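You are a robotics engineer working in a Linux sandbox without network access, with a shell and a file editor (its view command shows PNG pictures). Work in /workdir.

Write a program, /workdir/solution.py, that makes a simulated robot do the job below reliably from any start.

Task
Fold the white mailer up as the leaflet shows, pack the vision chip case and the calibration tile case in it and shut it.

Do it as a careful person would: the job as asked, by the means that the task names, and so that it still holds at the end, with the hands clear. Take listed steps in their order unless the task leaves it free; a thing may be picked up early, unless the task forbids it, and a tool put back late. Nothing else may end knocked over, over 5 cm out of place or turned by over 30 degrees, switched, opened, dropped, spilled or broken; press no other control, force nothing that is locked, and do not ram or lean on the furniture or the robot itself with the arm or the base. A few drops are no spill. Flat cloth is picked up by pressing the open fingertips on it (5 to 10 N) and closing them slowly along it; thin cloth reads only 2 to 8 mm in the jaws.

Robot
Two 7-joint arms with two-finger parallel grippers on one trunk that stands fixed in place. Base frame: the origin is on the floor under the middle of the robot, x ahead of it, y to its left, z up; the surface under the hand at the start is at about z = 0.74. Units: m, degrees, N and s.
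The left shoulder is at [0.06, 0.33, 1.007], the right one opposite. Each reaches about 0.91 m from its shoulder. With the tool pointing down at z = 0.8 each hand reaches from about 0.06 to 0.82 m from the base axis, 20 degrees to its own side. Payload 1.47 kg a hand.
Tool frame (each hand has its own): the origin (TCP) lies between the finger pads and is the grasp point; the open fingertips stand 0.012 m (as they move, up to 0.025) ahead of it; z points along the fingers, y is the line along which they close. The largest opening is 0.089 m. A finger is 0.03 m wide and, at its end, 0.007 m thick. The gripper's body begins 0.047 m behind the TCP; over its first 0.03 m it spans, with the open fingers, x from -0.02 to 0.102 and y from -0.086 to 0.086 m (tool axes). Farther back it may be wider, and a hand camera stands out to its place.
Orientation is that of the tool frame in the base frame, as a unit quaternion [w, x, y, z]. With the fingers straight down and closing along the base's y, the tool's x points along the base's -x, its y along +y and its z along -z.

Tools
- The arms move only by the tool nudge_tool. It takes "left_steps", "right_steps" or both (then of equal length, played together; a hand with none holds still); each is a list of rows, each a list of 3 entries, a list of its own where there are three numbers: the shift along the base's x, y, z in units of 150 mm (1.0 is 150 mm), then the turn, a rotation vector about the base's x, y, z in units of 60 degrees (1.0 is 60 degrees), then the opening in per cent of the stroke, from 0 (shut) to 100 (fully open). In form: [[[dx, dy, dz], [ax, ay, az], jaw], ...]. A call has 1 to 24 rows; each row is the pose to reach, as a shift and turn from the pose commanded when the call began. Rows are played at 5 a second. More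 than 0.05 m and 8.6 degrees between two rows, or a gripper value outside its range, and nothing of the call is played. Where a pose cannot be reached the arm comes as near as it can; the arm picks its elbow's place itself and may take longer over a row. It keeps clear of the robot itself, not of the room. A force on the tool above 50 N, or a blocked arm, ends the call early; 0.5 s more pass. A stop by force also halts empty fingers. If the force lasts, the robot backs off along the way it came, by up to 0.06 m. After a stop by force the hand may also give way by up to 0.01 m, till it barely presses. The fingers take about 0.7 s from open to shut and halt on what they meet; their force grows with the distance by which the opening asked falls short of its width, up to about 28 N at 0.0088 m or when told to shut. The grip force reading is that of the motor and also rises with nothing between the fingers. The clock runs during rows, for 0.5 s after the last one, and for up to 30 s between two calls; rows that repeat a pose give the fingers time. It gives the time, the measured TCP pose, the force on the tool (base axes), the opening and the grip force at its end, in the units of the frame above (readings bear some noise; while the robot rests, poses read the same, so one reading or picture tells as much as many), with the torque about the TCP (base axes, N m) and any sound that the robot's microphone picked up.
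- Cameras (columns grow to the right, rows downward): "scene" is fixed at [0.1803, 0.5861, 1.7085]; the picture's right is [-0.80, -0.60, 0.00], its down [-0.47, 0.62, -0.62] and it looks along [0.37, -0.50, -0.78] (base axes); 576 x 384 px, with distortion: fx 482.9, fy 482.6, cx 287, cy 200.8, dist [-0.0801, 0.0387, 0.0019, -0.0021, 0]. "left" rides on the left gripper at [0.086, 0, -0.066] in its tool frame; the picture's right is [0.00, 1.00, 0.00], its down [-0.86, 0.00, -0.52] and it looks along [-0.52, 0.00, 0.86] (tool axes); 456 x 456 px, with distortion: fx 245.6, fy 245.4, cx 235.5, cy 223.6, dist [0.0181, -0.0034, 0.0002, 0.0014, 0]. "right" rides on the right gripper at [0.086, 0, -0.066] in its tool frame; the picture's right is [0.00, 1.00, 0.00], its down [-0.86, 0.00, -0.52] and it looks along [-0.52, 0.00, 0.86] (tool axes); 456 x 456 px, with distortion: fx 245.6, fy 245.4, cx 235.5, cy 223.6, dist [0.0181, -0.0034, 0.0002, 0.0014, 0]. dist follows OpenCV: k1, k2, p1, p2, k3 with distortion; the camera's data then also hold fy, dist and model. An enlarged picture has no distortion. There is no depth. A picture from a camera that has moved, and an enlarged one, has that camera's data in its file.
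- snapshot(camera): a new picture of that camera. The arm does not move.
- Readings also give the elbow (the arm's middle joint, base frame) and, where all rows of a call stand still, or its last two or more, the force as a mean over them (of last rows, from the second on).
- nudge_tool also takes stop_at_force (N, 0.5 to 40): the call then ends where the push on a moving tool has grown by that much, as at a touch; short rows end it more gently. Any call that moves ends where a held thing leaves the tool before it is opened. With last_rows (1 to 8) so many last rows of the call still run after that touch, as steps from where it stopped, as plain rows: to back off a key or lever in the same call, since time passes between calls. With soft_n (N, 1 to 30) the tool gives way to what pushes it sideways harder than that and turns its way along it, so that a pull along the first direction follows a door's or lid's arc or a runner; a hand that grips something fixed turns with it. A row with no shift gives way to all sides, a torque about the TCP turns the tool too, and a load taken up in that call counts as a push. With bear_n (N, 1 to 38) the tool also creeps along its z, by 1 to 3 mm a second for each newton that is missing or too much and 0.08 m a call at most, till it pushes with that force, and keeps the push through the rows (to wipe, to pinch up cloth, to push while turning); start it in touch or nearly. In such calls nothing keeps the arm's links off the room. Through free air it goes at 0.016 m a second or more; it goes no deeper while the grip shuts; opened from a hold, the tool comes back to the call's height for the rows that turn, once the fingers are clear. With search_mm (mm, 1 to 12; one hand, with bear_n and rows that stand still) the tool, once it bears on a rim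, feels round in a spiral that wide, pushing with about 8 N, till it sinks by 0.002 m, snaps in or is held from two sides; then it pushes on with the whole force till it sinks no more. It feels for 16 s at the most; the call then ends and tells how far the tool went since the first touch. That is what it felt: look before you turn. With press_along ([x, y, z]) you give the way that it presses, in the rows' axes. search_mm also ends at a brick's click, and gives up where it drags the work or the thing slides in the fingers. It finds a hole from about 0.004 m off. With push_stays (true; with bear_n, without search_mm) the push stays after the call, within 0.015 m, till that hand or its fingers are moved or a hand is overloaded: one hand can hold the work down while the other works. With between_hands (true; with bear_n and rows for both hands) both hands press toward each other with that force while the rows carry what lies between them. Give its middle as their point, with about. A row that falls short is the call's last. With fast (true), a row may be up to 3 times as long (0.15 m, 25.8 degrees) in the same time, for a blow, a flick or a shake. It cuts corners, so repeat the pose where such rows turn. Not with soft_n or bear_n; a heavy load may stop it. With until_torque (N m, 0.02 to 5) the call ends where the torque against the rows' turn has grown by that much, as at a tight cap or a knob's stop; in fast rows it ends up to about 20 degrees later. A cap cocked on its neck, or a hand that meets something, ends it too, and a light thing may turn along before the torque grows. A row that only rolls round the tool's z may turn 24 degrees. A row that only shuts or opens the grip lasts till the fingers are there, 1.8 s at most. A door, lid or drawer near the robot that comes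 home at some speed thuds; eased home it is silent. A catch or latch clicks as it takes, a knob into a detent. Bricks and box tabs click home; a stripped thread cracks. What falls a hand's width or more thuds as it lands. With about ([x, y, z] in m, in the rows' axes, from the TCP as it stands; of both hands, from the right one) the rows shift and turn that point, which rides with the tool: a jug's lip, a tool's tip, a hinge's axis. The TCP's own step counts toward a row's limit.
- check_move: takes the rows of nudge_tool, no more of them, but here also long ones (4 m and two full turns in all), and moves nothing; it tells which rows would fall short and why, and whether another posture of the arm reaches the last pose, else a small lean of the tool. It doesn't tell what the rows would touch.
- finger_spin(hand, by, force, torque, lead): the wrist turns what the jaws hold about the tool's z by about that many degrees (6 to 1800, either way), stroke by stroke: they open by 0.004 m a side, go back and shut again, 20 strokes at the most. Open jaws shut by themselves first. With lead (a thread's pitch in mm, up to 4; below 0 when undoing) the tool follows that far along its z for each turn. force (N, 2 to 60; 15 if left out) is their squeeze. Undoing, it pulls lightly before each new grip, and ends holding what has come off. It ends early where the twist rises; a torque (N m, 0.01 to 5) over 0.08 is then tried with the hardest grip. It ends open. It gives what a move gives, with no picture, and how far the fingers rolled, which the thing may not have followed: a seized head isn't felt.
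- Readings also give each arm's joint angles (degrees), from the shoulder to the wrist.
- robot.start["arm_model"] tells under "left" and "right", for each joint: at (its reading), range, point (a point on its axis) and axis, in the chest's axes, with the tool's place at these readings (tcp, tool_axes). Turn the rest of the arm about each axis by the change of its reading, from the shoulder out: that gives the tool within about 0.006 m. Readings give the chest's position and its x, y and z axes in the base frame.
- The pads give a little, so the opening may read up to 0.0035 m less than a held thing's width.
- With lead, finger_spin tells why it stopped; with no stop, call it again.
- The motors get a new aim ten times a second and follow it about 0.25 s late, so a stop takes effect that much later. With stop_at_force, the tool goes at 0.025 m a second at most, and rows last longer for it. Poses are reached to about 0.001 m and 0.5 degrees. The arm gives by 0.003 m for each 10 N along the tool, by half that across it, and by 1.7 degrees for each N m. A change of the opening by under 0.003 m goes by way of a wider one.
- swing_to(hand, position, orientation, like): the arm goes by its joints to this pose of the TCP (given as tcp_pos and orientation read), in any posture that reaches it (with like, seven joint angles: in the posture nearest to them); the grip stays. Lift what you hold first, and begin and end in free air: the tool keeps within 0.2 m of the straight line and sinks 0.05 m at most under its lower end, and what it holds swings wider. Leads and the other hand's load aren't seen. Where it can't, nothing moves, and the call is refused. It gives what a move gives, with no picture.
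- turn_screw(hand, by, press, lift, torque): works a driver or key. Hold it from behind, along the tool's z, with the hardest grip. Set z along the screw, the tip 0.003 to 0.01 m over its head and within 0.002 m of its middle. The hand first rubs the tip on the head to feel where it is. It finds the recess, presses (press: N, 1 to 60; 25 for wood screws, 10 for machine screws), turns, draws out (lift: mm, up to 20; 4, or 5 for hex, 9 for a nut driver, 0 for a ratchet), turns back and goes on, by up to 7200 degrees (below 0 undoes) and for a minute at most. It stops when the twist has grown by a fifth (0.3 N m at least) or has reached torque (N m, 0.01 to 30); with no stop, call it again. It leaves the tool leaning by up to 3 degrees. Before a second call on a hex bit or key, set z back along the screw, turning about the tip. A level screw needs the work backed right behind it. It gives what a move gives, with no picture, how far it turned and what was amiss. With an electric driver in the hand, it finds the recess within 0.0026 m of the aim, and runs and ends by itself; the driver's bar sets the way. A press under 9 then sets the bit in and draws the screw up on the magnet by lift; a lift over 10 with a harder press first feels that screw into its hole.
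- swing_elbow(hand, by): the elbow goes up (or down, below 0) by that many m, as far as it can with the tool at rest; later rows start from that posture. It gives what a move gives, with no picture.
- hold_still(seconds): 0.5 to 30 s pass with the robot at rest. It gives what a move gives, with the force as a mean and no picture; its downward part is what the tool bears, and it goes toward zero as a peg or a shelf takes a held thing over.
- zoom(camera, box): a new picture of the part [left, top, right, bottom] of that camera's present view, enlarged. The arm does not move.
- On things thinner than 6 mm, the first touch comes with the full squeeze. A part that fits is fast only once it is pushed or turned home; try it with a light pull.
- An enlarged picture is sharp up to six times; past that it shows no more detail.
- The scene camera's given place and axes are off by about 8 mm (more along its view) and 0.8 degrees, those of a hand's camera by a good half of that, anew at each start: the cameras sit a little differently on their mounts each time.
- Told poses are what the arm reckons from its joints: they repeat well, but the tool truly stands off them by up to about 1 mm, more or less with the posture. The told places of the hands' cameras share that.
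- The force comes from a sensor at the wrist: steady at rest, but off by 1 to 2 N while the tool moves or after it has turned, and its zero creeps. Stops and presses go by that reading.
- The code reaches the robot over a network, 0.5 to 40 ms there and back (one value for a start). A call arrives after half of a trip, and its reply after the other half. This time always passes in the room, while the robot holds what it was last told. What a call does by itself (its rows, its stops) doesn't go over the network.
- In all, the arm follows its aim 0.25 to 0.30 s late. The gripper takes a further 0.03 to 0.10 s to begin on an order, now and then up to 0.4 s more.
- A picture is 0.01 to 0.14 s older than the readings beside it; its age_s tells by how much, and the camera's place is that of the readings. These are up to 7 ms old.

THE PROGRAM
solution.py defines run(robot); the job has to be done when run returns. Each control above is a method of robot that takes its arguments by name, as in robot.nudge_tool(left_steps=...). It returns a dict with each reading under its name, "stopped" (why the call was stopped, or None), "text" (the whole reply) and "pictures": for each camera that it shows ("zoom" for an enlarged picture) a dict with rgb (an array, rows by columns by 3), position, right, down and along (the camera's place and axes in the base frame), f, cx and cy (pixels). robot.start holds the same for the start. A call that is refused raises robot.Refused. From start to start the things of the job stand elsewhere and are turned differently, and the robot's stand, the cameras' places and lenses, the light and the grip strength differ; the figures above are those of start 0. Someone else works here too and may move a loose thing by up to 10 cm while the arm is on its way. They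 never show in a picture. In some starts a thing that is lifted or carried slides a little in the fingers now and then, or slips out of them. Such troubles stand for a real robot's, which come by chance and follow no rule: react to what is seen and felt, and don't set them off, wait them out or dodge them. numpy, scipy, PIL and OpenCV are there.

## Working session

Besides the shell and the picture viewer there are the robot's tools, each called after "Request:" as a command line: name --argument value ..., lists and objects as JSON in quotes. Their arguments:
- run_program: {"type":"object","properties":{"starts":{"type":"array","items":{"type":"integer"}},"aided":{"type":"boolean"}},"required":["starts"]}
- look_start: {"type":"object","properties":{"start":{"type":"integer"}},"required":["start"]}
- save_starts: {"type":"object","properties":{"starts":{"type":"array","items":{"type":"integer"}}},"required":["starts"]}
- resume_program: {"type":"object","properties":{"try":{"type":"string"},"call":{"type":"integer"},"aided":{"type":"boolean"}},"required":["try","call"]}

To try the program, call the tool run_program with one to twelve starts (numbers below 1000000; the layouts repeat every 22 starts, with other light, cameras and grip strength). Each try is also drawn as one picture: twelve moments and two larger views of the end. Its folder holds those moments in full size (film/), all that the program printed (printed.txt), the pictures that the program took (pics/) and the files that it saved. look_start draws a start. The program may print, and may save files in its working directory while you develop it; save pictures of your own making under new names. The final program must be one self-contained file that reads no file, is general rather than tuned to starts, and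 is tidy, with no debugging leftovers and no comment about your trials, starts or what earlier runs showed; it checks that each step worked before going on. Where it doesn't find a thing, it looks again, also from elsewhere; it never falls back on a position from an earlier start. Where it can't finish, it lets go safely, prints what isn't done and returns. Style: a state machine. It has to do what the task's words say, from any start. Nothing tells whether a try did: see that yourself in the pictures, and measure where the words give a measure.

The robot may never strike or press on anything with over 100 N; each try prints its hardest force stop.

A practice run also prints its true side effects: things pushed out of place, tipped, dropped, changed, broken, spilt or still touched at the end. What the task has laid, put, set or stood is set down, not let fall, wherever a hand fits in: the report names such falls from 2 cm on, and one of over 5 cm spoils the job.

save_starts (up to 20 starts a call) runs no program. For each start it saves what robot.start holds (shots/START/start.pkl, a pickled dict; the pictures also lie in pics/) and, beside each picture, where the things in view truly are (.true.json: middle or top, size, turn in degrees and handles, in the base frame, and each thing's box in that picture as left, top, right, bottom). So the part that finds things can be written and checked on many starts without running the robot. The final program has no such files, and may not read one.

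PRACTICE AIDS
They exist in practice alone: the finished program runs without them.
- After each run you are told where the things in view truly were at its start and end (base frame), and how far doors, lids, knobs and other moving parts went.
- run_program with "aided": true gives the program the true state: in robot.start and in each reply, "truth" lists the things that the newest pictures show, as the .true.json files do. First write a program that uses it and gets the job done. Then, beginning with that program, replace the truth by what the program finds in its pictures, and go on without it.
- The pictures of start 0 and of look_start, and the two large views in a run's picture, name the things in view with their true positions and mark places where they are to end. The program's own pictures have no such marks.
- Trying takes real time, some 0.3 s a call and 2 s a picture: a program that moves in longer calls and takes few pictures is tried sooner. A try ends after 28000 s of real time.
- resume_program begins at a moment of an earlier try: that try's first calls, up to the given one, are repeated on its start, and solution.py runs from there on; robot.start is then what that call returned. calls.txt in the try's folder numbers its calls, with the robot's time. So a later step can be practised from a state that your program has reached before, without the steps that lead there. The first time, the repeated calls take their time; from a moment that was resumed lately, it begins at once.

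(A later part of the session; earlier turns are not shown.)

```bash
cd /workdir; cat dev/p0_base.py dev/p2_fold.py
```

```text
"""Folds a roll-end mailer from its flat blank, packs two cases in it and shuts it.

Lengths are in mm and angles in degrees. The mailer's frame lies on the table under the middle of
its floor, with x to its right side wall and y to its lid. It is folded with its front to the robot.
"""
import itertools
import re
from collections import namedtuple
from enum import Enum

import cv2
import numpy as np
from scipy.spatial.transform import Rotation

# ---------------------------------------------------------------- geometry

LEFT, RIGHT = -1, 1
HAND = {LEFT: "left", RIGHT: "right"}
SHOULDER = {LEFT: (60, 330, 1007), RIGHT: (60, -330, 1007)}
TABLE_Z = 740.0
STROKE = 88.9
GIVE = 0.42  # how far an arm gives for each N

Pose = namedtuple("Pose", "p R jaw")


def vec(*values):
    return np.array(values, float)


def sin(angle):
    return np.sin(np.radians(angle))


def cos(angle):
    return np.cos(np.radians(angle))


def wrap(angle, period=360.0):
    return (angle + period / 2) % period - period / 2


def heading_of(direction):
    return np.degrees(np.arctan2(direction[1], direction[0]))


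def rx(a):
    return np.array([[1, 0, 0], [0, cos(a), -sin(a)], [0, sin(a), cos(a)]])


def ry(a):
    return np.array([[cos(a), 0, sin(a)], [0, 1, 0], [-sin(a), 0, cos(a)]])


def rz(a):
    return np.array([[cos(a), -sin(a), 0], [sin(a), cos(a), 0], [0, 0, 1]])


def turn_between(start, end):
    return Rotation.from_matrix(end @ start.T).as_rotvec(degrees=True)


def blend(a, b, share):
    turn = Rotation.from_rotvec(share * turn_between(a.R, b.R), degrees=True).as_matrix()
    return Pose(a.p + share * (b.p - a.p), turn @ a.R, a.jaw + share * (b.jaw - a.jaw))


def down(heading=0.0):
    """The tool pointing straight down, with its camera on the side of this heading."""
    return rz(heading) @ np.diag([1.0, -1.0, -1.0])


def tip_reach(jaw):
    """How far the fingertips stand ahead of the TCP: they swing on 55 mm links."""
    return np.sqrt(55.0 ** 2 - (jaw / 2 - 9.5) ** 2) - 29.9 - 0.5 * jaw / STROKE


def tip_pose(point, R, jaw=0.0, finger=0):
    """The pose with the middle of the fingertips, or one pad's end (finger = +-1), at a point."""
    return Pose(np.asarray(point, float) - R @ vec(0, finger * jaw / 2, tip_reach(jaw)), R, jaw)


class Frame:
    """A place and heading on the table."""

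    def __init__(self, x, y, yaw):
        self.x, self.y, self.yaw = float(x), float(y), float(wrap(yaw))
        self.origin, self.R = vec(x, y, TABLE_Z), rz(yaw)

    def world(self, points):
        return np.asarray(points, float) @ self.R.T + self.origin

    def local(self, points):
        return (np.asarray(points, float) - self.origin) @ self.R

    def near(self, other, distance, angle, period=360.0):
        return np.linalg.norm(self.origin - other.origin) < distance and abs(wrap(self.yaw - other.yaw, period)) < angle

    def pose(self, side, point, R, jaw=0.0, finger=0):
        """A tip_pose given for the right half of this frame, mirrored for the left."""
        local = tip_pose(point, R, jaw, finger)
        mirror = np.diag([side, 1.0, 1.0])
        return Pose(self.world(mirror @ local.p), self.R @ mirror @ R @ np.diag([1.0, side, 1.0]), jaw)


class Trouble(Exception):
    """A step did not work."""


# ---------------------------------------------------------------- arms

def rows_between(a, b, step, turn):
    only_rolls = np.allclose(a.p, b.p) and np.allclose(a.R[:, 2], b.R[:, 2])
    return max(np.linalg.norm(b.p - a.p) / step, np.linalg.norm(turn_between(a.R, b.R)) / (23 if only_rolls else turn))


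def lean_and_twist(side, pose):
    """A tool's lean from the vertical, its bearing from the shoulder and its camera's turn from that."""
    lean = Rotation.align_vectors([pose.R[:, 2]], [[0, 0, -1]])[0]
    bearing = heading_of(pose.p - SHOULDER[side])
    return lean.as_rotvec(), bearing, wrap(heading_of(lean.inv().apply(pose.R[:, 0])) - bearing)


def halfway(side, a, b):
    """The pose between two others on the way that never turns the camera past the shoulder, where the wrist ends."""
    lean, bearing, twist = ((p + q) / 2 for p, q in zip(lean_and_twist(side, a), lean_and_twist(side, b)))
    return blend(a, b, 0.5)._replace(R=Rotation.from_rotvec(lean).as_matrix() @ down(bearing + twist))


def upright_posture(model, side, pose):
    """The joint angles that reach a pose with the elbow straight up."""
    _, bearing, twist = lean_and_twist(side, pose)
    angles = vec(side * bearing, 20, 0, 100, 0, 60, -side * twist)
    for _ in range(60):
        R, shift, joints = np.eye(3), vec(0, 0, SHOULDER[side][2]), []
        for point, axis, turn in zip(model["point"], model["axis"], angles - model["at"]):
            point, axis = R @ vec(*point) * 1000 + shift, R @ axis
            joints.append((point, axis))
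            about = Rotation.from_rotvec(axis * turn, degrees=True).as_matrix()
            R, shift = about @ R, about @ (shift - point) + point
        tcp = R @ vec(*model["tcp"]) * 1000 + shift
        effect = np.array([[*np.cross(axis, tcp - point) / 300, *axis] for point, axis in joints]).T
        effect[:, 2] = 0
        error = np.r_[np.degrees(pose.p - tcp) / 300, turn_between(R @ np.transpose(model["tool_axes"]), pose.R)]
        step = np.linalg.solve(effect.T @ effect + 1e-3 * np.eye(7), effect.T @ error)
        angles += step / max(1, abs(step).max() / 15)
    return np.clip(angles, *np.transpose(model["range"]))


class Arms:
    """Moves the hands through poses and keeps track of what was last commanded."""

    def __init__(self, robot):
        self.robot = robot
        self.reply = robot.start
        self.aim = {side: self.measured(side) for side in HAND}
        self.heard = ""
        self.last_moved = []

    def measured(self, side):
        name = HAND[side]
        w, x, y, z = self.reply[name + "_orientation"]
        return Pose(1000 * vec(*self.reply[name + "_tcp_pos"]), Rotation.from_quat([x, y, z, w]).as_matrix(),
                    min(STROKE, 1000 * self.reply[name + "_grip_width"]))

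    def tip(self, side, finger=0):
        p, R, jaw = self.measured(side)
        return p + R @ vec(0, finger * jaw / 2, tip_reach(jaw))

    def force(self, side):
        return vec(*self.reply[HAND[side] + "_wrist_force"])

    def elbow_leans(self):
        """Whether an upper arm has rolled, so that its elbow leans out into the room or toward the other arm."""
        return any(abs(self.reply[name + "_joint angles"][2]) > 15 for name in HAND.values())

    def take(self, reply):
        self.reply = reply
        self.heard += reply["text"]

    def wait(self, seconds):
        self.take(self.robot.hold_still(seconds=seconds))

    def swing(self, side, pose):
        """Takes a hand through free air to a pose, and its arm to the posture with the elbow up."""
        like = upright_posture(self.robot.start["arm_model"][HAND[side]], side, pose)
        x, y, z, w = Rotation.from_matrix(pose.R).as_quat().tolist()
        self.take(self.robot.swing_to(hand=HAND[side], position=(pose.p / 1000).tolist(),
                                      orientation=[w, x, y, z], like=like.tolist()))
        self.aim[side] = pose._replace(jaw=self.aim[side].jaw)
        if self.reply["stopped"]:
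            self.aim[side] = self.measured(side)
            raise Trouble(f"the {HAND[side]} arm was stopped: {self.reply['stopped']}")

    def turn(self, side, R, jaw):
        """Turns a hand where it has room, and raises the elbow, which leans outward in a long turn."""
        spot = vec(520, -side * 270, TABLE_Z + 260)
        self.go(side, self.aim[side]._replace(p=spot), Pose(spot, R, jaw))
        self.take(self.robot.swing_elbow(hand=HAND[side], by=0.05))

    def go(self, side, *path, **options):
        return self.move({side: path}, **options)

    def move(self, paths, step=40.0, turn=8.0, touch=None, carrying=False):
        """Plays the hands' paths together, in rows of at most this step and turn.

        With touch (N) it ends at a touch and tells whether there was one.
        """
        rows, self.last_moved = self.rows(paths, step, turn), list(paths)
        options = {"stop_at_force": touch} if touch else {}
        while rows:
            part = rows[:24]
            steps = {HAND[side] + "_steps": [self.relative(side, row[side]) for row in part] for side in part[0]}
            self.take(self.robot.nudge_tool(**steps, **options))
            why = self.reply["stopped"]
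            if "out of reach" in self.reply["text"]:
                self.aim.update({side: self.measured(side)._replace(jaw=self.aim[side].jaw) for side in part[0]})
                raise Trouble("a pose was out of reach")
            if not why:
                self.aim.update(part[-1])
                rows = rows[24:]
            elif touch and "as much as was asked" in self.reply["text"]:
                for side in part[0]:
                    self.aim[side] = self.nearest_on(side, [self.aim[side]] + [row[side] for row in part])
                return True
            else:
                before = self.aim
                self.aim = {side: self.measured(side)._replace(jaw=before[side].jaw) for side in HAND}
                card_slid_off = re.search(r"row (\d+).*left the tool", why)
                if carrying or not card_slid_off:
                    raise Trouble(f"a move was {why}")
                rest = [{**before, **row} for row in rows[int(card_slid_off.group(1)) - 1:]]
                rows = self.rows({side: [row[side] for row in rest] for side in HAND}, step, turn)
        return False

    def rows(self, paths, step, turn):
        rows, last = [], {side: self.aim[side] for side in paths}
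        for index in range(max(len(path) for path in paths.values())):
            goals = [{side: path[min(index, len(path) - 1)] for side, path in paths.items()}]
            if any(np.linalg.norm(turn_between(last[side].R, goals[0][side].R)) > 60 for side in paths):
                goals.insert(0, {side: halfway(side, last[side], goals[0][side]) for side in paths})
            for goal in goals:
                need = max(rows_between(last[side], goal[side], step, turn) for side in paths)
                shares = np.linspace(0, 1, max(1, int(np.ceil(need - 1e-6))) + 1)[1:]
                rows += [{side: blend(last[side], goal[side], share) for side in paths} for share in shares]
                last = goal
        return rows

    def relative(self, side, pose):
        start = self.aim[side]
        return [((pose.p - start.p) / 150).tolist(), (turn_between(start.R, pose.R) / 60).tolist(),
                float(np.clip(100 * pose.jaw / STROKE, 0, 100))]

    def nearest_on(self, side, path):
        here = self.measured(side).p
        near = []
        for a, b in zip(path, path[1:]):
            along = b.p - a.p
            near.append(blend(a, b, np.clip((here - a.p) @ along / max(along @ along, 1e-9), 0, 1)))
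        return min(near, key=lambda pose: np.linalg.norm(pose.p - here))


# ---------------------------------------------------------------- the mailer's shape

CARD = 3.0
Panel = namedtuple("Panel", "parent pivot axis outline")


def blank_panels():
    """Each panel of the flat blank: its parent, a point and the direction of its crease, its outline."""
    def whole(half):
        return half + [(-x, y) for x, y in reversed(half)]

    ear = [(100, 62.2), (150, 62.2), (153.8, 66.2), (153.8, 102), (129, 116), (100, 118)]
    panels = {
        "floor": (None, (0, 0), (1, 0), whole([(103.2, -59), (103.2, 59)])),
        "front": ("floor", (0, -59), (-1, 0), whole([(100.7, -120), (100.7, -59)])),
        "back": ("floor", (0, 59), (1, 0), whole([(100.7, 59), (100.7, 120)])),
        "lid": ("back", (0, 120), (1, 0), whole([(92.5, 120), (92.5, 235)])),
        "tuck": ("lid", (0, 235), (1, 0),
                 whole([(87, 235), (87, 267), (85.5, 276), (81, 283), (74, 287.5), (65, 289)])),
    }
    for side, name in HAND.items():
        half = {
            "front ear": ("front", 100, [(x, -y) for x, y in reversed(ear)]),
            "back ear": ("back", 100, ear),
            "outer": ("floor", 103.2, [(103.2, -60.5), (164.4, -60.5), (164.4, 60.5), (103.2, 60.5)]),
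            "top": (name + " outer", 164.4, [(164.4, -56), (171, -56), (171, 56), (164.4, 56)]),
            "inner": (name + " top", 171, [(171, -56), (229.2, -53), (229.2, 53), (171, 56)]),
            "front tab": (name + " inner", 229.2, [(229.2, -42), (233, -40), (233, -22), (229.2, -20)]),
            "back tab": (name + " inner", 229.2, [(229.2, 20), (233, 22), (233, 40), (229.2, 42)]),
            "wing": ("lid", 92, [(92, 122.5), (100, 124), (109, 128), (118, 134.5), (126, 143), (134, 155),
                                 (143, 171.5), (143, 210), (92, 228)]),
        }
        for part, (parent, crease, outline) in half.items():
            panels[f"{name} {part}"] = (parent, (side * crease, 0), (0, -side),
                                        [(side * x, y) for x, y in outline][::side])
    return {name: Panel(parent, vec(*pivot, CARD / 2), vec(*axis, 0), vec(*[(x, y, CARD / 2) for x, y in outline]))
            for name, (parent, pivot, axis, outline) in panels.items()}


PANELS = blank_panels()
MIDDLE = vec(0, 50, 0)

Case = namedtuple("Case", "name side size colour marks")
CASES = [Case("vision chip case", LEFT, (85, 48, 18), "blue", 0.2),
         Case("calibration tile case", RIGHT, (70, 52, 18), "black", 0.12)]


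# ---------------------------------------------------------------- folding

def on_panel(angle, along, off=CARD / 2):
    """(outward, up) from a crease to a point on the outside of a panel that is raised by an angle."""
    return vec(along * cos(angle) + off * sin(angle), along * sin(angle) - off * cos(angle))


def under_edge(angle, length, depth, tilt):
    """The same for the end of a tilted pad that reaches in under the panel's edge by a depth."""
    return on_panel(angle, length) - on_panel(max(angle, 90 - tilt), depth, 0)


def lifted(pose, by):
    return pose._replace(p=pose.p + vec(0, 0, by))


def backed(pose, by):
    return pose._replace(p=pose.p - by * pose.R[:, 2])


def sweep(first, last, step):
    return np.linspace(first, last, int(np.ceil(abs(last - first) / step)) + 1)


def ramp(value, *pairs):
    return float(np.interp(value, *zip(*pairs)))


class Folder:
    """The hand movements that fold the mailer, which lies in self.box."""

    SET_TIME = 6.0

    def __init__(self, arms):
        self.arms = arms
        self.box = None
        self.way_out = {}

    def ready(self):
        """Brings the hands to the middle, where they have room to turn, and the elbows up."""
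        arms = self.arms
        spots = {side: vec(500, -side * 260, 1050) for side in HAND}
        twists = {side: lean_and_twist(side, arms.aim[side])[2] for side in HAND}
        arms.move({side: [Pose(spots[side], down(heading_of(spots[side] - SHOULDER[side]) + twists[side]), 0)]
                   for side in HAND})
< truncated lines 355-390 >
...  paths = {side: self.way_out.pop(side) for side in sides or HAND if side in self.way_out}
        if paths:
            self.arms.move(paths)

    def retreat(self):
        """Gets both hands clear from wherever a step has left them, the one that holds the mailer last."""
        arms = self.arms
        self.way_out = {}
        loose = {side: arms.measured(side)._replace(jaw=min(STROKE, arms.measured(side).jaw + 14)) for side in HAND}
        low = [side for side in HAND if loose[side].p[2] < TABLE_Z + 270]
        low.sort(key=lambda side: side not in arms.last_moved)
        for side in low:
            arms.go(side, loose[side], loose[side], backed(loose[side], 80), step=15)
        for side in low:
            arms.go(side, arms.aim[side]._replace(p=vec(500, arms.aim[side].p[1] - side * 60, TABLE_Z + 300)))
        self.ready()

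    # Holds, which last until let_go

    def on_front(self, side, jaw=0.0, tip=0.0):
        """A pinch on the front wall, which may tip the mailer up about its back edge."""
        point = vec(0, 59, 0) + rx(-tip) @ vec(38, -118, 32)
        return self.box.pose(side, point, rx(-0.8 * tip) @ ry(17) @ down(), jaw)

    def on_lid(self, lean, x, along, inward=0.0):
        """A point by the open lid, which stands in line with the back wall at this angle."""
        out, up = on_panel(lean, 61 + along, -inward)
        return vec(x, 59 + out, CARD / 2 + up)

    def hold_front(self, side, goal):
        """Takes the mailer by its front wall, slides it to a goal and holds it down."""
        self.pinch(side, lambda jaw: self.on_front(side, jaw), "front wall")
        self.box = goal
        holding, opened = self.on_front(side), self.on_front(side, 30)
        self.way_out[side] = [holding, opened, backed(opened, 75), self.aside(side)]
        self.arms.move({side: [holding, lifted(holding, -6)], -side: [self.aside(-side)]}, step=10); show('hold')

    def hold_lid(self, side, lean):
        """Takes the open lid by its root and holds it, and with it the back wall, upright."""
        arms, box = self.arms, self.box

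        def on_root(angle, jaw=0.0):
            return box.pose(side, self.on_lid(angle, 73, 18), rx(angle - 90) @ ry(85) @ down(180), jaw)

        turning = [self.aside(side, camera) for camera in (0, 90, 180)]
        arms.go(side, *turning)
        self.pinch(side, lambda jaw: on_root(lean, jaw), "lid")
        self.way_out[side] = [on_root(93), on_root(84, 50), backed(on_root(84, 50), 80)] + turning[::-1]
        arms.go(side, *[on_root(a) for a in sweep(lean, 93, 5)], lifted(on_root(93), -5)); show('hold')

    def back_up(self, side):
        """Sets a hand behind the back wall, so that the mailer cannot slide away."""
        behind = self.box.pose(side, (52, 77, 50), rz(5) @ ry(65) @ down(90))
        near = behind._replace(p=behind.p + 12 * self.box.R[:, 1])
        self.way_out[side] = [near, backed(near, 80), self.aside(side, 90), self.aside(side)]
        self.arms.swing(side, backed(near, 170))
        self.arms.go(side, near, behind); show('hold')

    # Folds, in the order of the leaflet

    def back_wall(self, overhang, begun=0.0):
        """Levers the blank up by its overhanging front to get a finger under the lid, then swings that over."""
        arms, box = self.arms, self.box
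        holder = box.pose(LEFT, (10, -27, CARD + 3), rx(45) @ down(180))
        lever = box.pose(LEFT, (30, -97, CARD - 0.5), rx(12) @ down(180))

        def lifter(angle, x=68.0, jaw=48.0):
            R = rz(ramp(angle, (25, 0), (75, 70), (110, 80))) @ ry(ramp(angle, (25, 62), (80, 15), (130, 0))) \
                @ rx(ramp(angle, (8, 10), (30, 22), (85, 22), (125, 38))) @ down(90)
            below = ramp(angle, (8, 11), (30, 15), (80, 2))
            out, up = on_panel(angle, ramp(angle, (25, 200), (80, 186)), below)
            return box.pose(RIGHT, (x - ramp(angle, (25, 0), (80, 6)), 59 + out, CARD / 2 + up), R, jaw, 1)

        first = max(8, begun)
        arms.move({LEFT: [self.aside(LEFT), lifted(lever, 80), lifted(lever, 6)],
                   RIGHT: [self.aside(RIGHT), lifted(lifter(first, 96), 80), lifter(first, 96)]})
        if begun < 8:
            arms.go(LEFT, lifted(lever, -2 - (overhang - 8) * sin(15)), step=3); show('seesaw')
        arms.go(RIGHT, lifter(first), step=8); show('under')
        arms.go(LEFT, lifted(lever, 6), step=4)
        arms.go(LEFT, lifted(lever, 16), lifted(holder, 16))
        self.press(LEFT, holder, 33); show('hold')
        arms.go(RIGHT, *[lifter(a) for a in sweep(first + 6, 137, 6)]); show(137)
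        arms.wait(self.SET_TIME)
        arms.go(RIGHT, *[lifter(a, jaw=56) for a in sweep(137, 70, 10)], lifted(lifter(70, jaw=56), 70)); show('rest')
        self.way_out = {LEFT: [lifted(holder, 34), box.pose(LEFT, (150, -80, 90), down(100)), self.aside(LEFT)],
                        RIGHT: [box.pose(RIGHT, (200, 100, 270), down(170), 34),
                                box.pose(RIGHT, (230, -30, 230), down(60)), self.aside(RIGHT)]}

    def front_wall(self, begun):
        """Hooks a finger under the overhanging front wall and lays it far enough over to stay upright."""
        arms, box = self.arms, self.box
        holder = box.pose(LEFT, (36, 12, CARD + 5), ry(20) @ down())

        def lifter(angle, length=60.0):
            tilt = ramp(angle, (20, 38), (90, 22))
            out, up = under_edge(angle, length, 12, tilt)
            return box.pose(RIGHT, (65, -59 - out, CARD / 2 + up), rx(tilt) @ down(180), 34, -1)

        self.way_out[LEFT] = [lifted(holder, 15), box.pose(LEFT, (36, 0, 100), ry(20) @ down()), self.aside(LEFT)]
        turning = [self.aside(RIGHT, camera) for camera in (0, 90, 180)]
        arms.go(RIGHT, *turning, box.pose(RIGHT, (180, -130, 120), rx(20) @ down(180), 34))
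        arms.move({LEFT: self.way_out[LEFT][::-1], RIGHT: [lifted(lifter(begun, 76), 40)]})
        self.press(LEFT, holder, 28); show('hold')
        arms.go(RIGHT, lifter(begun - 2, 76), lifter(begun - 2), step=12); show('edge')
        arms.go(RIGHT, *[lifter(a) for a in sweep(begun + 6, 140, 6)]); show(140)
        arms.go(RIGHT, *[lifter(a) for a in sweep(141, 161, 0.9)]); show(162)
        arms.wait(self.SET_TIME)
        arms.go(RIGHT, *[lifter(a) for a in sweep(150, 80, 15)], lifted(lifter(80), 40)); show('rest')
        arms.go(RIGHT, *turning[::-1])

    def ear(self, side, end):
        """Folds in the front (end = -1) or back (+1) ear of one side."""
        arms, box = self.arms, self.box
        first, wall = (-30, 60) if end < 0 else (0, 62)

        def pusher(angle, gap=0.0):
            out, inward = on_panel(angle, ramp(angle, (0, 45), (90, 38)), ramp(angle, (0, 14), (90, 13)) + gap)
            R = rz(-end * ramp(angle, (0, -10), (30, -5), (140, 35))) @ ry(40) @ down()
            return box.pose(side, (100 + out, end * (wall - inward), ramp(angle, (0, 16), (90, 23))), R)

        arms.go(side, backed(pusher(first, 14), 80), pusher(first, 14))
        arms.go(side, *[pusher(a) for a in sweep(first, 30, 15)]); show('ear30')
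        arms.go(side, *[pusher(a) for a in sweep(45, 155, 15)]); show('ear')
        arms.wait(3.0)
        arms.go(side, *[pusher(a) for a in sweep(135, 75, 20)], backed(pusher(70), 70), self.aside(side)); show('rest')

    def start_side_wall(self, side):
        """Tips the mailer up to get a finger under a side wall, and creases that so that it stays half up."""
        arms, box = self.arms, self.box

        def lifter(angle, along=118.0):
            out, up = on_panel(angle, along, 11)
            return box.pose(side, (103.2 + out, ramp(angle, (20, -32), (80, -20)), max(up, 13)), ry(40) @ down())

        arms.move({-side: [self.on_front(-side), self.on_front(-side, tip=11), self.on_front(-side, tip=22)],
                   side: [self.aside(side), lifted(lifter(0, 155), 50), lifter(0, 155)]}, step=20); show('tipped')
        arms.go(side, lifter(0)); show('under')
        arms.go(-side, self.on_front(-side, tip=11), self.on_front(-side), lifted(self.on_front(-side), -6), step=10); show('down')
        arms.go(side, *[lifter(a, ramp(a, (15, 118), (60, 104))) for a in sweep(15, 90, 10)]); show('up')
        arms.wait(3.0)
        clear = lifter(38, 150)
        arms.go(side, *[lifter(a, 104) for a in sweep(80, 40, 15)], clear, lifted(clear, 60), self.aside(side)); show('rest')

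    def side_wall(self, side, curled_at=None):
        """Raises a side wall and rolls its inner wall over the ears; tells whether its tabs clicked home.

        A wall that has sprung back curled is taken up at the angle where it stands.
        """
        arms, box = self.arms, self.box

        def hand(x, z, jaw=0.0, tilt=0.0):
            return box.pose(side, (x, -8, z), ry(tilt) @ rx(4) @ down(270), jaw, 1)

        def lifter(angle, gap=0.0):
            out, up = on_panel(angle, 126)
            return hand(103.2 + out + 18 + gap, up - 22)

        def roller(angle, outer=90.0):
            """One finger rolls the inner wall over by this angle while the other keeps the outer wall up.

            The tabs have to slide over the floor, so the last of the way leads a little upward.
            """
            along, off = ramp(angle, (25, 35), (80, 44), (120, 47)), ramp(angle, (0, 19), (25, 10), (90, 1.5))
            up, inward = on_panel(min(90, 0.7 * angle), 6.6, 0) + on_panel(angle, along, off)
            up, tilt = max(up, -41.7), ramp(angle, (25, 0), (75, 12), (95, 12), (150, -10))
            jaw = (inward + CARD / 2) * cos(tilt) + up * sin(tilt) + ramp(angle, (110, 8), (160, 2), (180, 0))
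            out, height = on_panel(outer, 61.2 + up, -inward)
            return hand(103.2 + out, CARD / 2 + height, max(jaw, 0), tilt + 90 - outer)

        over = [box.pose(side, (170, -25, 150), down(camera)) for camera in (20, 140, 260)]
        if curled_at is None:
            arms.go(side, *over, lifted(lifter(40, 4), 70), lifter(40, 4))
            arms.go(side, *[lifter(a) for a in sweep(46, 90, 8)]); show(90)
            arms.go(side, *[roller(a) for a in sweep(8, 102, 6)]); show('flat')
        else:
            arms.go(side, *over, backed(roller(84, curled_at), 60), roller(84, curled_at)); show('curled')
            arms.go(side, *[roller(84, a) for a in sweep(curled_at, 90, 6)], roller(93), roller(102)); show('flat')
        arms.heard = ""
        for angle in sweep(112, 180, 10):
            arms.go(side, roller(angle)); show(round(angle))
        for _ in range(4):
            arms.go(side, roller(180)._replace(jaw=0)); show('squeeze')
            arms.go(side, hand(100, 24), hand(100, 24)); show('upright')
            if arms.measured(side).jaw < 12:
                arms.go(side, *[hand(100, z)._replace(jaw=6) for z in (22, 22, 22, 10)], step=2); show('drawn')
            if "click" in arms.heard:
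                break
        arms.go(side, hand(100, 20)._replace(jaw=6), hand(88, 24, 24), hand(88, 76, 24), hand(98, 76)); show('open')
        self.press(side, hand(98, 66)); show('home')
        arms.go(side, hand(98, 100), *over[::-1], self.aside(side)); show('rest')
        return "click" in arms.heard

    def tuck(self, side, begun=0.0):
        """Creases the tuck flap no further than needed: its spring will keep the lid shut."""
        arms, box = self.arms, self.box

        def on_flap(angle, jaw=0.0):
            along, inward = on_panel(angle, 32, 0)
            return box.pose(side, self.on_lid(87, 66, 115 + along, inward), rx(angle - 3) @ ry(74) @ down(), jaw)

        self.pinch(side, lambda jaw: on_flap(begun, 1.3 * jaw), "tuck flap")
        arms.go(side, *[on_flap(a) for a in sweep(begun, 122, 8)]); show(120)
        opened = on_flap(60, 30)
        arms.go(side, *[on_flap(a) for a in sweep(114, 60, 8)], opened, backed(opened, 120), self.aside(side)); show('rest')

    def wing(self, side):
        """Pushes a wing round with the back of a finger and then squeezes it toward the lid."""
        arms, box = self.arms, self.box

        def pusher(angle, lean=None):
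            lean = lean or ramp(angle, (60, 95), (110, 86))
            out, inward = on_panel(angle, 40, ramp(angle, (0, 12), (100, 1.5)))
            jaw = ramp(angle, (100, 60), (130, inward + 1.5))
            return box.pose(side, self.on_lid(lean, 92 + out + ramp(angle, (0, 0), (60, 6.5)), 46, inward),
                            rx(lean - 90) @ ry(80) @ down(180), jaw, -1)

        arms.go(side, self.aside(side), self.aside(side, 180))
        arms.swing(side, lifted(backed(pusher(0, 76), 80), 20)); show('swung')
        arms.go(side, backed(pusher(0, 76), 40), pusher(0, 76))
        arms.go(side, *[pusher(a) for a in sweep(0, 45, 15)]); show(45)
        arms.go(side, *[pusher(a) for a in sweep(60, 90, 15)]); show(90)
        arms.go(side, *[pusher(a) for a in sweep(100, 158, 10)]); show('wing')
        arms.wait(self.SET_TIME)
        arms.go(side, *[pusher(a) for a in sweep(145, 75, 15)], backed(pusher(75), 90)); show('rest')
        arms.swing(side, self.aside(side, 180))
        arms.go(side, self.aside(side))

    def on_top(self, side, lid, along, jaw=0.0):
        """The rear fingertip on the outside of the lid, when that is turned down by an angle."""
        out, up = on_panel(90 + lid, along, 0)
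        return self.box.pose(side, (-45, 62 + out, 62.5 + up), down(180), jaw, 1)

    def lead_in(self, side, begun):
        """Takes the lid and its tuck flap between the open fingers and leads the flap in behind the front wall."""
        arms, box = self.arms, self.box

        def on_tuck(lid, tuck, gap=0.0):
            tilt, beyond = ramp(lid, (0, -4), (76, 14)), ramp(lid, (0, 36), (76, 28))
            jaw = (beyond * sin(tuck) + CARD + gap) / cos(lid - tilt)
            out, up = on_panel(90 + lid, 115, 0) + on_panel(90 + lid + tuck, beyond)
            return box.pose(side, (-45, 62 + out, 62.5 + up), rx(tilt) @ down(180), min(jaw, STROKE), -1)

        start = on_tuck(begun - 5, 45, 30)
        arms.go(side, box.pose(side, (215, 10, 200), down(90)), box.pose(side, (180, 30, 260), down(180), start.jaw),
                lifted(start, 40), start); show('over')
        arms.go(side, *[on_tuck(begun - 3, a, ramp(a, (70, 25), (100, 4))) for a in sweep(55, 100, 10)]); show('bent')
        arms.go(side, *[on_tuck(a, ramp(a, (24, 104), (50, 121), (66, 121), (76, 112))) for a in sweep(begun, 76, 3.5)]); show('in')
        arms.go(side, *[self.on_top(side, a, 54, 86) for a in sweep(80, 92, 3)]); show('90')
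        arms.wait(self.SET_TIME)
        arms.go(side, self.on_top(side, 82, 54, 86), self.on_top(side, 86, 100)); show('off')

    def press_lid(self, side):
        """Holds the lid down until its crease has set."""
        arms = self.arms
        self.press(side, self.on_top(side, 89, 100), 12); show('down')
        arms.wait(self.SET_TIME); show('set')
        off = self.on_top(side, 83, 100)
        arms.go(side, off, lifted(off, 60), self.aside(side, 180), self.aside(side)); show('rest')
```

```bash
cd /workdir; cat dev/p5_job.py dev/dbg.py dev/eres.py
```

```text
# ---------------------------------------------------------------- the job

FOLDING_Y, SHUTTING_Y = 20.0, 150.0  # the lid is worked on farther left, where the right forearm has room
SIDE_WALL = ("outer", "top", "inner")
SHUT = {"lid": 90, "tuck": 88, "front": 89}
Stage = namedtuple("Stage", "name act done creases")  # creases: those to measure afterward, with their likely angles
State = Enum("State", "WORK BACK_OFF CHECK RETRY PARK END")


class Job:
    """A state machine that takes the stages in turn and leaves each only when a check shows that it is done.

    WORK     -> CHECK, or BACK_OFF on trouble
    BACK_OFF -> CHECK
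    CHECK    -> WORK on the next stage, PARK after the last one, or RETRY
    RETRY    -> WORK, CHECK while the mailer is not found, or PARK when the tries are used up
    PARK     -> END
    """

    TRIES = 4

    def __init__(self, robot):
        self.troubles = (Trouble, robot.Refused)
        self.arms = Arms(robot)
        self.eyes = Eyes(self.arms)
        self.folder = Folder(self.arms)
        self.packer = Packer(self.arms, self.eyes)
        self.todo, self.tries = self.stages(), 0
        self.has_room = False
        self.lost = False
        self.latched = set()

    def stages(self):
        def folding(name, act, folded, likely, least, **loose):
            return Stage(name, act, lambda: min(map(self.angle, folded)) > least,
                         {**loose, **dict.fromkeys(folded, likely)})

        def ears(side):
            return folding(f"fold the {HAND[side]} ears in", lambda: self.fold_ears(side),
                           [f"{HAND[side]} {end} ear" for end in ("front", "back")], 86, 45, back=72, front=90)

        def wall_up(side):
            return folding(f"raise the {HAND[side]} side wall", lambda: self.raise_side_wall(side),
                           [f"{HAND[side]} outer"], 48, 36, back=78)

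        def wall_in(side):
            return Stage(f"roll the {HAND[side]} inner wall in", lambda: self.roll_side_wall(side),
                         lambda: side in self.latched and self.angle(f"{HAND[side]} outer") > 75,
                         {"back": 84, **{f"{HAND[side]} {part}": 90 for part in SIDE_WALL}})

        def wing(side):
            return folding(f"fold the {HAND[side]} lid wing", lambda: self.fold_wing(side),
                           [f"{HAND[side]} wing"], 90, 80, back=88, lid=0)

        def packing(case):
            return Stage(f"pack the {case.name}", lambda: self.pack(case), lambda: self.is_packed(case), {"back": 84})

        return [
            Stage("find the mailer", self.survey, lambda: bool(self.eyes.state), {}),
            Stage("move the cases out of the way", self.make_room, lambda: self.has_room, {}),
            folding("raise the back wall", self.raise_back_wall, ["back"], 72, 58),
            folding("raise the front wall", self.raise_front_wall, ["front"], 90, 78, back=72),
            ears(LEFT), ears(RIGHT), wall_up(RIGHT), wall_in(RIGHT), wall_up(LEFT), wall_in(LEFT),
            *map(packing, CASES),
            folding("fold the tuck flap", self.fold_tuck, ["tuck"], 59, 35, back=86),
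            wing(LEFT), wing(RIGHT),
            Stage("shut the lid", self.shut, self.is_shut, SHUT),
        ]

    # The states

    def run(self):
        handlers = {State.WORK: self.work, State.BACK_OFF: self.back_off, State.CHECK: self.check,
                    State.RETRY: self.retry, State.PARK: self.park}
        state = State.WORK
        while state is not State.END:
            state = handlers[state]()

    def work(self):
        log('==', self.todo[0].name, *[np.round(self.arms.reply[h + '_joint angles'][2]) for h in HAND.values()])
        worked = self.attempt(self.raise_elbows, self.todo[0].act, self.folder.let_go)
        return State.CHECK if worked else State.BACK_OFF

    def back_off(self):
        if self.packer.held:
            self.attempt(lambda: self.packer.set_down(100))
        for _ in range(2):
            if self.attempt(self.folder.retreat):
                break
        return State.CHECK

    def check(self):
        if not self.attempt(self.inspect):
            return State.RETRY
        self.todo, self.tries = self.todo[1:], 0
        return State.WORK if self.todo else State.PARK

    def retry(self):
        self.tries += 1
        if self.tries == self.TRIES:
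            return State.PARK
        return State.CHECK if self.lost else State.WORK

    def park(self):
        self.attempt(lambda: self.arms.move({side: [lookout(side, 500, 330)] for side in HAND}))
        if self.todo:
            print("Not done: " + "; ".join(stage.name for stage in self.todo) + ".")
        else:
            print("The mailer is folded, packed and shut.")
        return State.END

    # What the states and stages share

    def attempt(self, *actions):
        try:
            for action in actions:
                action()
        except self.troubles as trouble:
            print(f"Trying to {self.todo[0].name if self.todo else 'clear the hands'}: {trouble}"); log('TROUBLE', trouble)
            return False
        return True

    def raise_elbows(self):
        if self.arms.elbow_leans():
            self.folder.ready()

    def inspect(self):
        stage = self.todo[0]
        if stage.creases:
            self.look(stage.creases)
        if not stage.done():
            raise Trouble("it is not done yet")

    def angle(self, crease):
        return self.eyes.state.get(crease, 0.0)

    def look(self, creases):
        """Measures the mailer from above, with the other hand and from its new place if need be."""
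        arms, eyes, folder = self.arms, self.eyes, self.folder
        for side in (LEFT, RIGHT, LEFT):
            box = folder.box
            eyes.state.update(x=box.x, y=box.y, yaw=box.yaw)
            x, y, _ = box.world(MIDDLE)
            above = Frame(min(x, 620), y, -90).pose(side, (0, -86, 285), rx(22) @ down(90))
            before = arms.aim[side]
            found = eyes.mailer([eyes.view(side, above)], creases)
            folder.box = frame_of(eyes.state)
            self.lost = not (found and folder.box.near(box, 40, 25))
            if not self.lost:
                return arms.go(side, before)
            arms.move({hand: [lookout(hand)] for hand in HAND})
        raise Trouble("the mailer is not to be seen")

    def place(self, y):
        """Where the mailer is worked on once its front wall is up."""
        return Frame(max(self.eyes.state["edge"] + 88, 490), y, -90)

    def hold(self, side, y):
        self.arms.move({hand: [self.folder.aside(hand)] for hand in HAND})
        self.folder.hold_front(side, self.place(y))

    # The stages

    def survey(self):
        self.folder.ready()
        self.eyes.survey((0, 40, -40)[self.tries % 3])
        self.folder.box = frame_of(self.eyes.state); show_fit(None, self.eyes.state, None, ['edge'])

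    def make_room(self):
        edge = self.eyes.state["edge"]
        for case in CASES:
            out = -case.side
            needed = min(max(out * self.folder.box.world(MIDDLE)[1] + 295, out * FOLDING_Y + 335), 420)
            frame = self.eyes.case(case); show_case(case, frame)
            if out * frame.y < needed:
                self.packer.put_aside(case, frame, (min(edge + 200, 620), out * (needed + 20)))
                if out * self.eyes.case(case).y < needed:
                    raise Trouble(f"the {case.name} is still in the way")
        self.has_room = True

    def lay_out(self, creases):
        """Brings the blank to the table's edge, with its front wall jutting out toward the robot."""
        edge = self.eyes.state["edge"]
        goal, floor = Frame(edge + 75, FOLDING_Y, -90), (0, -10, CARD)
        flat = self.angle("back") < 8
        askew, off = (3, 6) if flat else (6, 12)
        for _ in range(8):
            box = self.folder.box
            if box.near(goal, 30, askew) and abs(box.x - goal.x) < off:
                return
            stroke = plan_stroke(box, goal, edge, HOLDS if flat else [SIDE_HOLD])
            if stroke:
                slide_blank(self.arms, *stroke, cameras_outward=not flat)
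                self.folder.box = stroke[1][-1]
            elif box.x > edge + 20:
                draw_near(self.arms, LEFT if box.y > 0 else RIGHT, box.world(floor), goal.origin - box.origin)
            else:
                break
            self.arms.move({side: [lookout(side, 520, 300, 200)] for side in HAND})
            self.look(creases)
        raise Trouble("the blank does not come to lie at the table's edge")

    def raise_back_wall(self):
        self.lay_out({})
        self.folder.back_wall(120 - (self.folder.box.x - self.eyes.state["edge"]), self.angle("back"))

    def raise_front_wall(self):
        self.lay_out({"back": 72})
        self.folder.front_wall(self.angle("front"))
        self.folder.let_go()
        self.look({"back": 72, "front": 90})
        self.hold(RIGHT, FOLDING_Y)

    def fold_ears(self, side):
        self.hold(-side, FOLDING_Y)
        for end in (-1, 1):
            self.folder.ear(side, end)

    def raise_side_wall(self, side):
        self.hold(-side, FOLDING_Y)
        self.folder.start_side_wall(side)

    def roll_side_wall(self, side):
        if self.latched:
            self.hold(-side, FOLDING_Y)
        else:
            self.folder.hold_lid(-side, self.angle("back"))
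        self.eyes.state.update(front=90)
        outer, top, inner = (self.angle(f"{HAND[side]} {part}") for part in SIDE_WALL)
        if self.folder.side_wall(side, min(outer, 90) if top + inner > 70 else None):
            self.latched.add(side)

    def find(self, case):
        return find_case(self.eyes.state, self.eyes.latest, case) or self.eyes.case(case)

    def pack(self, case):
        box, packer, frame = self.folder.box, self.packer, self.find(case); show_case(case, frame)
        x, y, _ = box.local(frame.origin)
        if abs(x) < 100 and abs(y) < 60:
            packer.shift(case, frame, box, 35, 3)
        else:
            if abs(x) < 230:
                packer.shift(case, frame, box, 280, y)
            packer.pack(case, self.eyes.case(case), box)
        self.arms.go(case.side, self.folder.aside(case.side))

    def is_packed(self, case):
        """Whether the case lies on the mailer's floor, clear of where the lid's flaps go."""
        frame = self.find(case); show_case(case, frame)
        x, y, _ = self.folder.box.local(case_corners(frame, case.size)).T
        return case.side * x.mean() > 22 and abs(x).max() < 87 and -51 < y.min() and y.max() < 62

    def fold_tuck(self):
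        self.hold(RIGHT, SHUTTING_Y)
        self.folder.tuck(LEFT, self.angle("tuck"))

    def fold_wing(self, side):
        self.hold(-side, SHUTTING_Y)
        self.folder.wing(side)

    def shut(self):
        self.folder.back_up(RIGHT)
        begun = self.angle("lid")
        self.eyes.state.update(tuck=88, back=89)
        if begun < 65:
            self.folder.lead_in(LEFT, begun)
        else:
            on_lid = self.folder.on_top(LEFT, begun - 5, 100)
            self.arms.go(LEFT, self.folder.aside(LEFT, 180), lifted(on_lid, 40), on_lid)
        self.folder.press_lid(LEFT)

    def is_shut(self):
        """Whether the lid lies flat on the walls, as a low look from the side shows it."""
        eyes, folder = self.eyes, self.folder
        above, beside = eyes.latest, folder.box.pose(RIGHT, (170, -62, 210), ry(44) @ down())
        found = eyes.mailer([above, eyes.view(RIGHT, beside)], SHUT)
        self.arms.go(RIGHT, folder.aside(RIGHT))
        return found and self.angle("lid") > 85


def run(robot):
    Job(robot).run()

# ---- development only
import io,re,time,pickle
np.set_printoptions(precision=1,suppress=True,linewidth=250)
TRUTH={}; LOG=[None]; CUR={}
SHORT={'front wall':'front','back wall':'back','lid':'lid','tuck flap':'tuck'}
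for s_ in ('left','right'):
    for k_,v_ in {'front ear':'front ear','back ear':'back ear','outer':'outer wall','top':'wall top','inner':'inner wall','wing':'lid wing'}.items(): SHORT[f'{s_} {v_}']=f'{s_} {k_}'
def log(*a):
    s=io.StringIO(); print(*a,file=s); t=re.sub(' +',' ',s.getvalue()).replace('[ ','[').replace(' ]',']').replace("'",'').replace('. ',' ').replace('.]',']').replace('w-1 ',' ').replace('w0 ',' ').replace('F[0 0 0]','').replace('array','')
    if LOG[0]: print(t,end='')
    else: open('log.txt','a').write(t)
def note(r):
    for t in r.get('truth') or []:
        n=t['name'].replace('white mailer ',''); TRUTH[SHORT.get(n,n)]=dict(t,at=r.get('clock',CUR.get('clock')))
    CUR['clock']=r.get('clock',CUR.get('clock'))
_take=Arms.take
def take(self,r):
    _take(self,r); note(r)
    e=[l for l in r['text'].split('\n') if l and not l.startswith(('clock','left_','right_','chest','left joints','right joints','stops so','hardest')) and 'as much as was asked' not in l and 'mean' not in l]
    for h in ('left','right'):
        j=r[h+'_joint angles']
        if abs(j[6])>164 or abs(j[5])<18 or abs(j[2])>120 or r.get(h+'_elbow',[0,0])[1]<-.365: log('  j',h,np.round(j),r.get(h+'_elbow'))
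    if LOG[0]!=1: open('joints.txt','a').write(repr((r['clock'],CUR['job'].todo[0].name if 'job' in CUR and CUR['job'].todo else '',r['left_joint angles'],r['right_joint angles'],r.get('right_elbow')))+'\n')
    if e: log('  !',r['clock'],[x[:150] for x in e])
Arms.take=take
def true_frame():
    m=TRUTH['white mailer']; return Frame(m['centre'][0]*1000,m['centre'][1]*1000,m['yaw'])
def show(tag='',*keys):
    A=CUR['arms']
    if 'white mailer' not in TRUTH:
        F=CUR['job'].folder.box; log(tag,A.reply['clock'],*[f"{HAND[s][0]}{F.local(A.tip(s)).round()}w{A.measured(s).jaw:.0f} F{(A.force(s)@F.R).round(1)}" for s in HAND]); return
    F=true_frame(); m=TRUTH['white mailer']
    last=CUR.setdefault('last',{}); ch={n for n,t in TRUTH.items() if 'now' in t and abs(t['now']-last.get(n,0))>1.5}; last.update({n:TRUTH[n]['now'] for n in ch})
    ang=' '.join((''.join(w[0] for w in n.split()) if ' ' in n else n)+f"={t['now']:.0f}"+('?' if t['at']!=CUR['clock'] else '') for n,t in sorted(TRUTH.items()) if 'now' in t and (n in ch or tag=='all') and (not keys or any(k in n for k in keys)))
    log(tag,A.reply['clock'],*[f"{HAND[s][0]}{F.local(A.tip(s)).round()}w{A.measured(s).jaw:.0f} F{(A.force(s)@F.R).round(1)}" for s in HAND],f"@{F.x:.0f},{F.y:.0f},{F.yaw:.0f}"+(f" tilt{m['tilt']}" if m['tilt'] else '')+('?' if m['at']!=CUR['clock'] else ''),ang)

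_init=Arms.__init__
def init(self,robot):
    if 'arm_model' not in robot.start: robot.start['arm_model']=ARM0
    _init(self,robot)
Arms.__init__=init
ARM0={'left': {'at': [75.02, -35.18, -57.19, 127.81, -30.04, 75.21, -148.35], 'range': [[-175.0, 175.0], [-116.0, 118.0], [-175.0, 175.0], [-3.0, 181.0], [-175.0, 175.0], [-95.0, 178.0], [-175.0, 175.0]], 'point': [[0.06, 0.33, 0.0], [0.06, 0.33, 0.0], [0.0164, 0.4931, 0.2395], [0.065, 0.482, 0.2559], [0.3818, 0.3322, 0.2336], [0.3818, 0.3322, 0.2336], [0.4466, 0.2923, 0.1367]], 'axis': [[0.0, 0.0, -1.0], [0.966, 0.2585, 0.0], [0.1489, -0.5565, -0.8174], [0.3459, 0.8037, -0.4842], [-0.8232, 0.5076, 0.2545], [0.5248, 0.8512, 0.0], [-0.0007, 0.0004, 1.0]], 'slides': [False, False, False, False, False, False, False], 'tcp': [0.4467, 0.2922, -0.0131], 'tool_axes': [[-1.0, 0.0001, -0.0007], [0.0001, 1.0, -0.0004], [0.0007, -0.0004, -1.0]]}, 'right': {'at': [85.57, -22.54, -50.52, 114.08, -17.48, 81.11, -139.8], 'range': [[-175.0, 175.0], [-116.0, 118.0], [-175.0, 175.0], [-3.0, 181.0], [-175.0, 175.0], [-95.0, 178.0], [-175.0, 175.0]], 'point': [[0.06, -0.33, 0.0], [0.06, -0.33, 0.0], [0.0513, -0.442, 0.2706], [0.0941, -0.4144, 0.2834], [0.3767, -0.2069, 0.3036], [0.3767, -0.2069, 0.3036], [0.4349, -0.158, 0.2066]], 'axis': [[0.0, 0.0, 1.0], [-0.997, 0.0772, 0.0], [-0.0296, -0.3822, 0.9236], [-0.5789, 0.7598, 0.2959], [0.756, 0.6361, -0.1543], [-0.6439, 0.7651, -0.001], [0.0008, -0.0007, -1.0]], 'slides': [False, False, False, False, False, False, False], 'tcp': [0.4351, -0.1581, 0.0568], 'tool_axes': [[-1.0, 0.0019, -0.0008], [0.0019, 1.0, -0.0007], [0.0008, -0.0007, -1.0]]}}

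def show_fit(view,state,outline,creases):
    CUR['n']=CUR.get('n',0)+1; ab=lambda n:''.join(w[0] for w in n.split()) if ' ' in n else n
    if view and LOG[0]!=1: pickle.dump({'pic':CUR['pic'],'side':view.side,'jaw':CUR['jaw'],'state':state,'creases':creases,'truth':dict(TRUTH)},open(f"look{CUR['n']:02}.pkl",'wb'))
    T='white mailer' in TRUTH and true_frame()
    log(f" look{CUR['n']}",CUR['clock'],vec(*[state[k] for k in PLACE]),*(['err',vec(state['x']-T.x,state['y']-T.y,wrap(state['yaw']-T.yaw))] if T else []),'mis%.3f'%outline.misfit(state) if outline else '',
        *[f"{ab(n)}={state[n]:.0f}"+(f"/{TRUTH[n]['now']:.0f}" if n in TRUTH else '') for n in creases])
def show_case(case,frame):
    CUR['n']=CUR.get('n',0)+1; t=TRUTH.get(case.name)
    if LOG[0]!=1: pickle.dump({'pic':CUR['pic'],'side':CUR['side'],'jaw':CUR['jaw'],'state':CUR['job'].eyes.state,'case':case.name,'truth':dict(TRUTH)},open(f"case{CUR['n']:02}.pkl",'wb'))
    log(f" case{CUR['n']}",case.colour,'mis%.2f'%CUR['misfit'],*([vec(frame.x,frame.y,frame.yaw)] if frame else []),*(['err',vec(frame.x-t['centre'][0]*1000,frame.y-t['centre'][1]*1000,wrap(frame.yaw-t['yaw'],180))] if frame and t else []))
_view=View.__init__
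def view_init(self,side,picture,jaw): CUR.update(pic=picture,jaw=jaw,side=side); _view(self,side,picture,jaw)
View.__init__=view_init
class Spy:
    def __init__(s,r): s.r=r
    def __getattr__(s,k): return getattr(s.r,k)
    def snapshot(s,**k): r=s.r.snapshot(**k); note(r); return r
def make_job(robot):
    j=CUR['job']=Job(Spy(robot)); CUR['arms']=j.arms; note(robot.start); return j
def run(robot):
    make_job(robot).run(); show('all')

def run(robot):
    j=make_job(robot); j.eyes.state={'edge': 466.0, 'x': 552.74, 'y': 19.93, 'yaw': -89.82, (-1, 0): -4.28, (-1, 1): -3.43, (-1, 2): 0.95, (-1, 3): 2.79, (-1, 4): -1.42, (-1, 5): 2.64, (1, 0): -5.4, (1, 1): -4.06, (1, 2): 0.39, (1, 3): 5.16, (1, 4): -0.05, (1, 5): 0.75, 'back': 88.71, 'front': 90.0, 'left front ear': 86.0, 'left back ear': 84.06, 'right front ear': 86.0, 'right back ear': 82.59, 'right outer': 89.28, 'right top': 87.0, 'right inner': 93.0, 'left outer': 50.47, 'left top': 87.0, 'left inner': 93.0}; j.folder.box=frame_of(j.eyes.state); j.has_room=True; CUR['n']=15
    j.latched={RIGHT}; LOG[0]=2
    st=j.stages(); i=['roll the left' in s.name for s in st].index(True); j.todo=st[i:i+1]
    j.run(); show('all')
```

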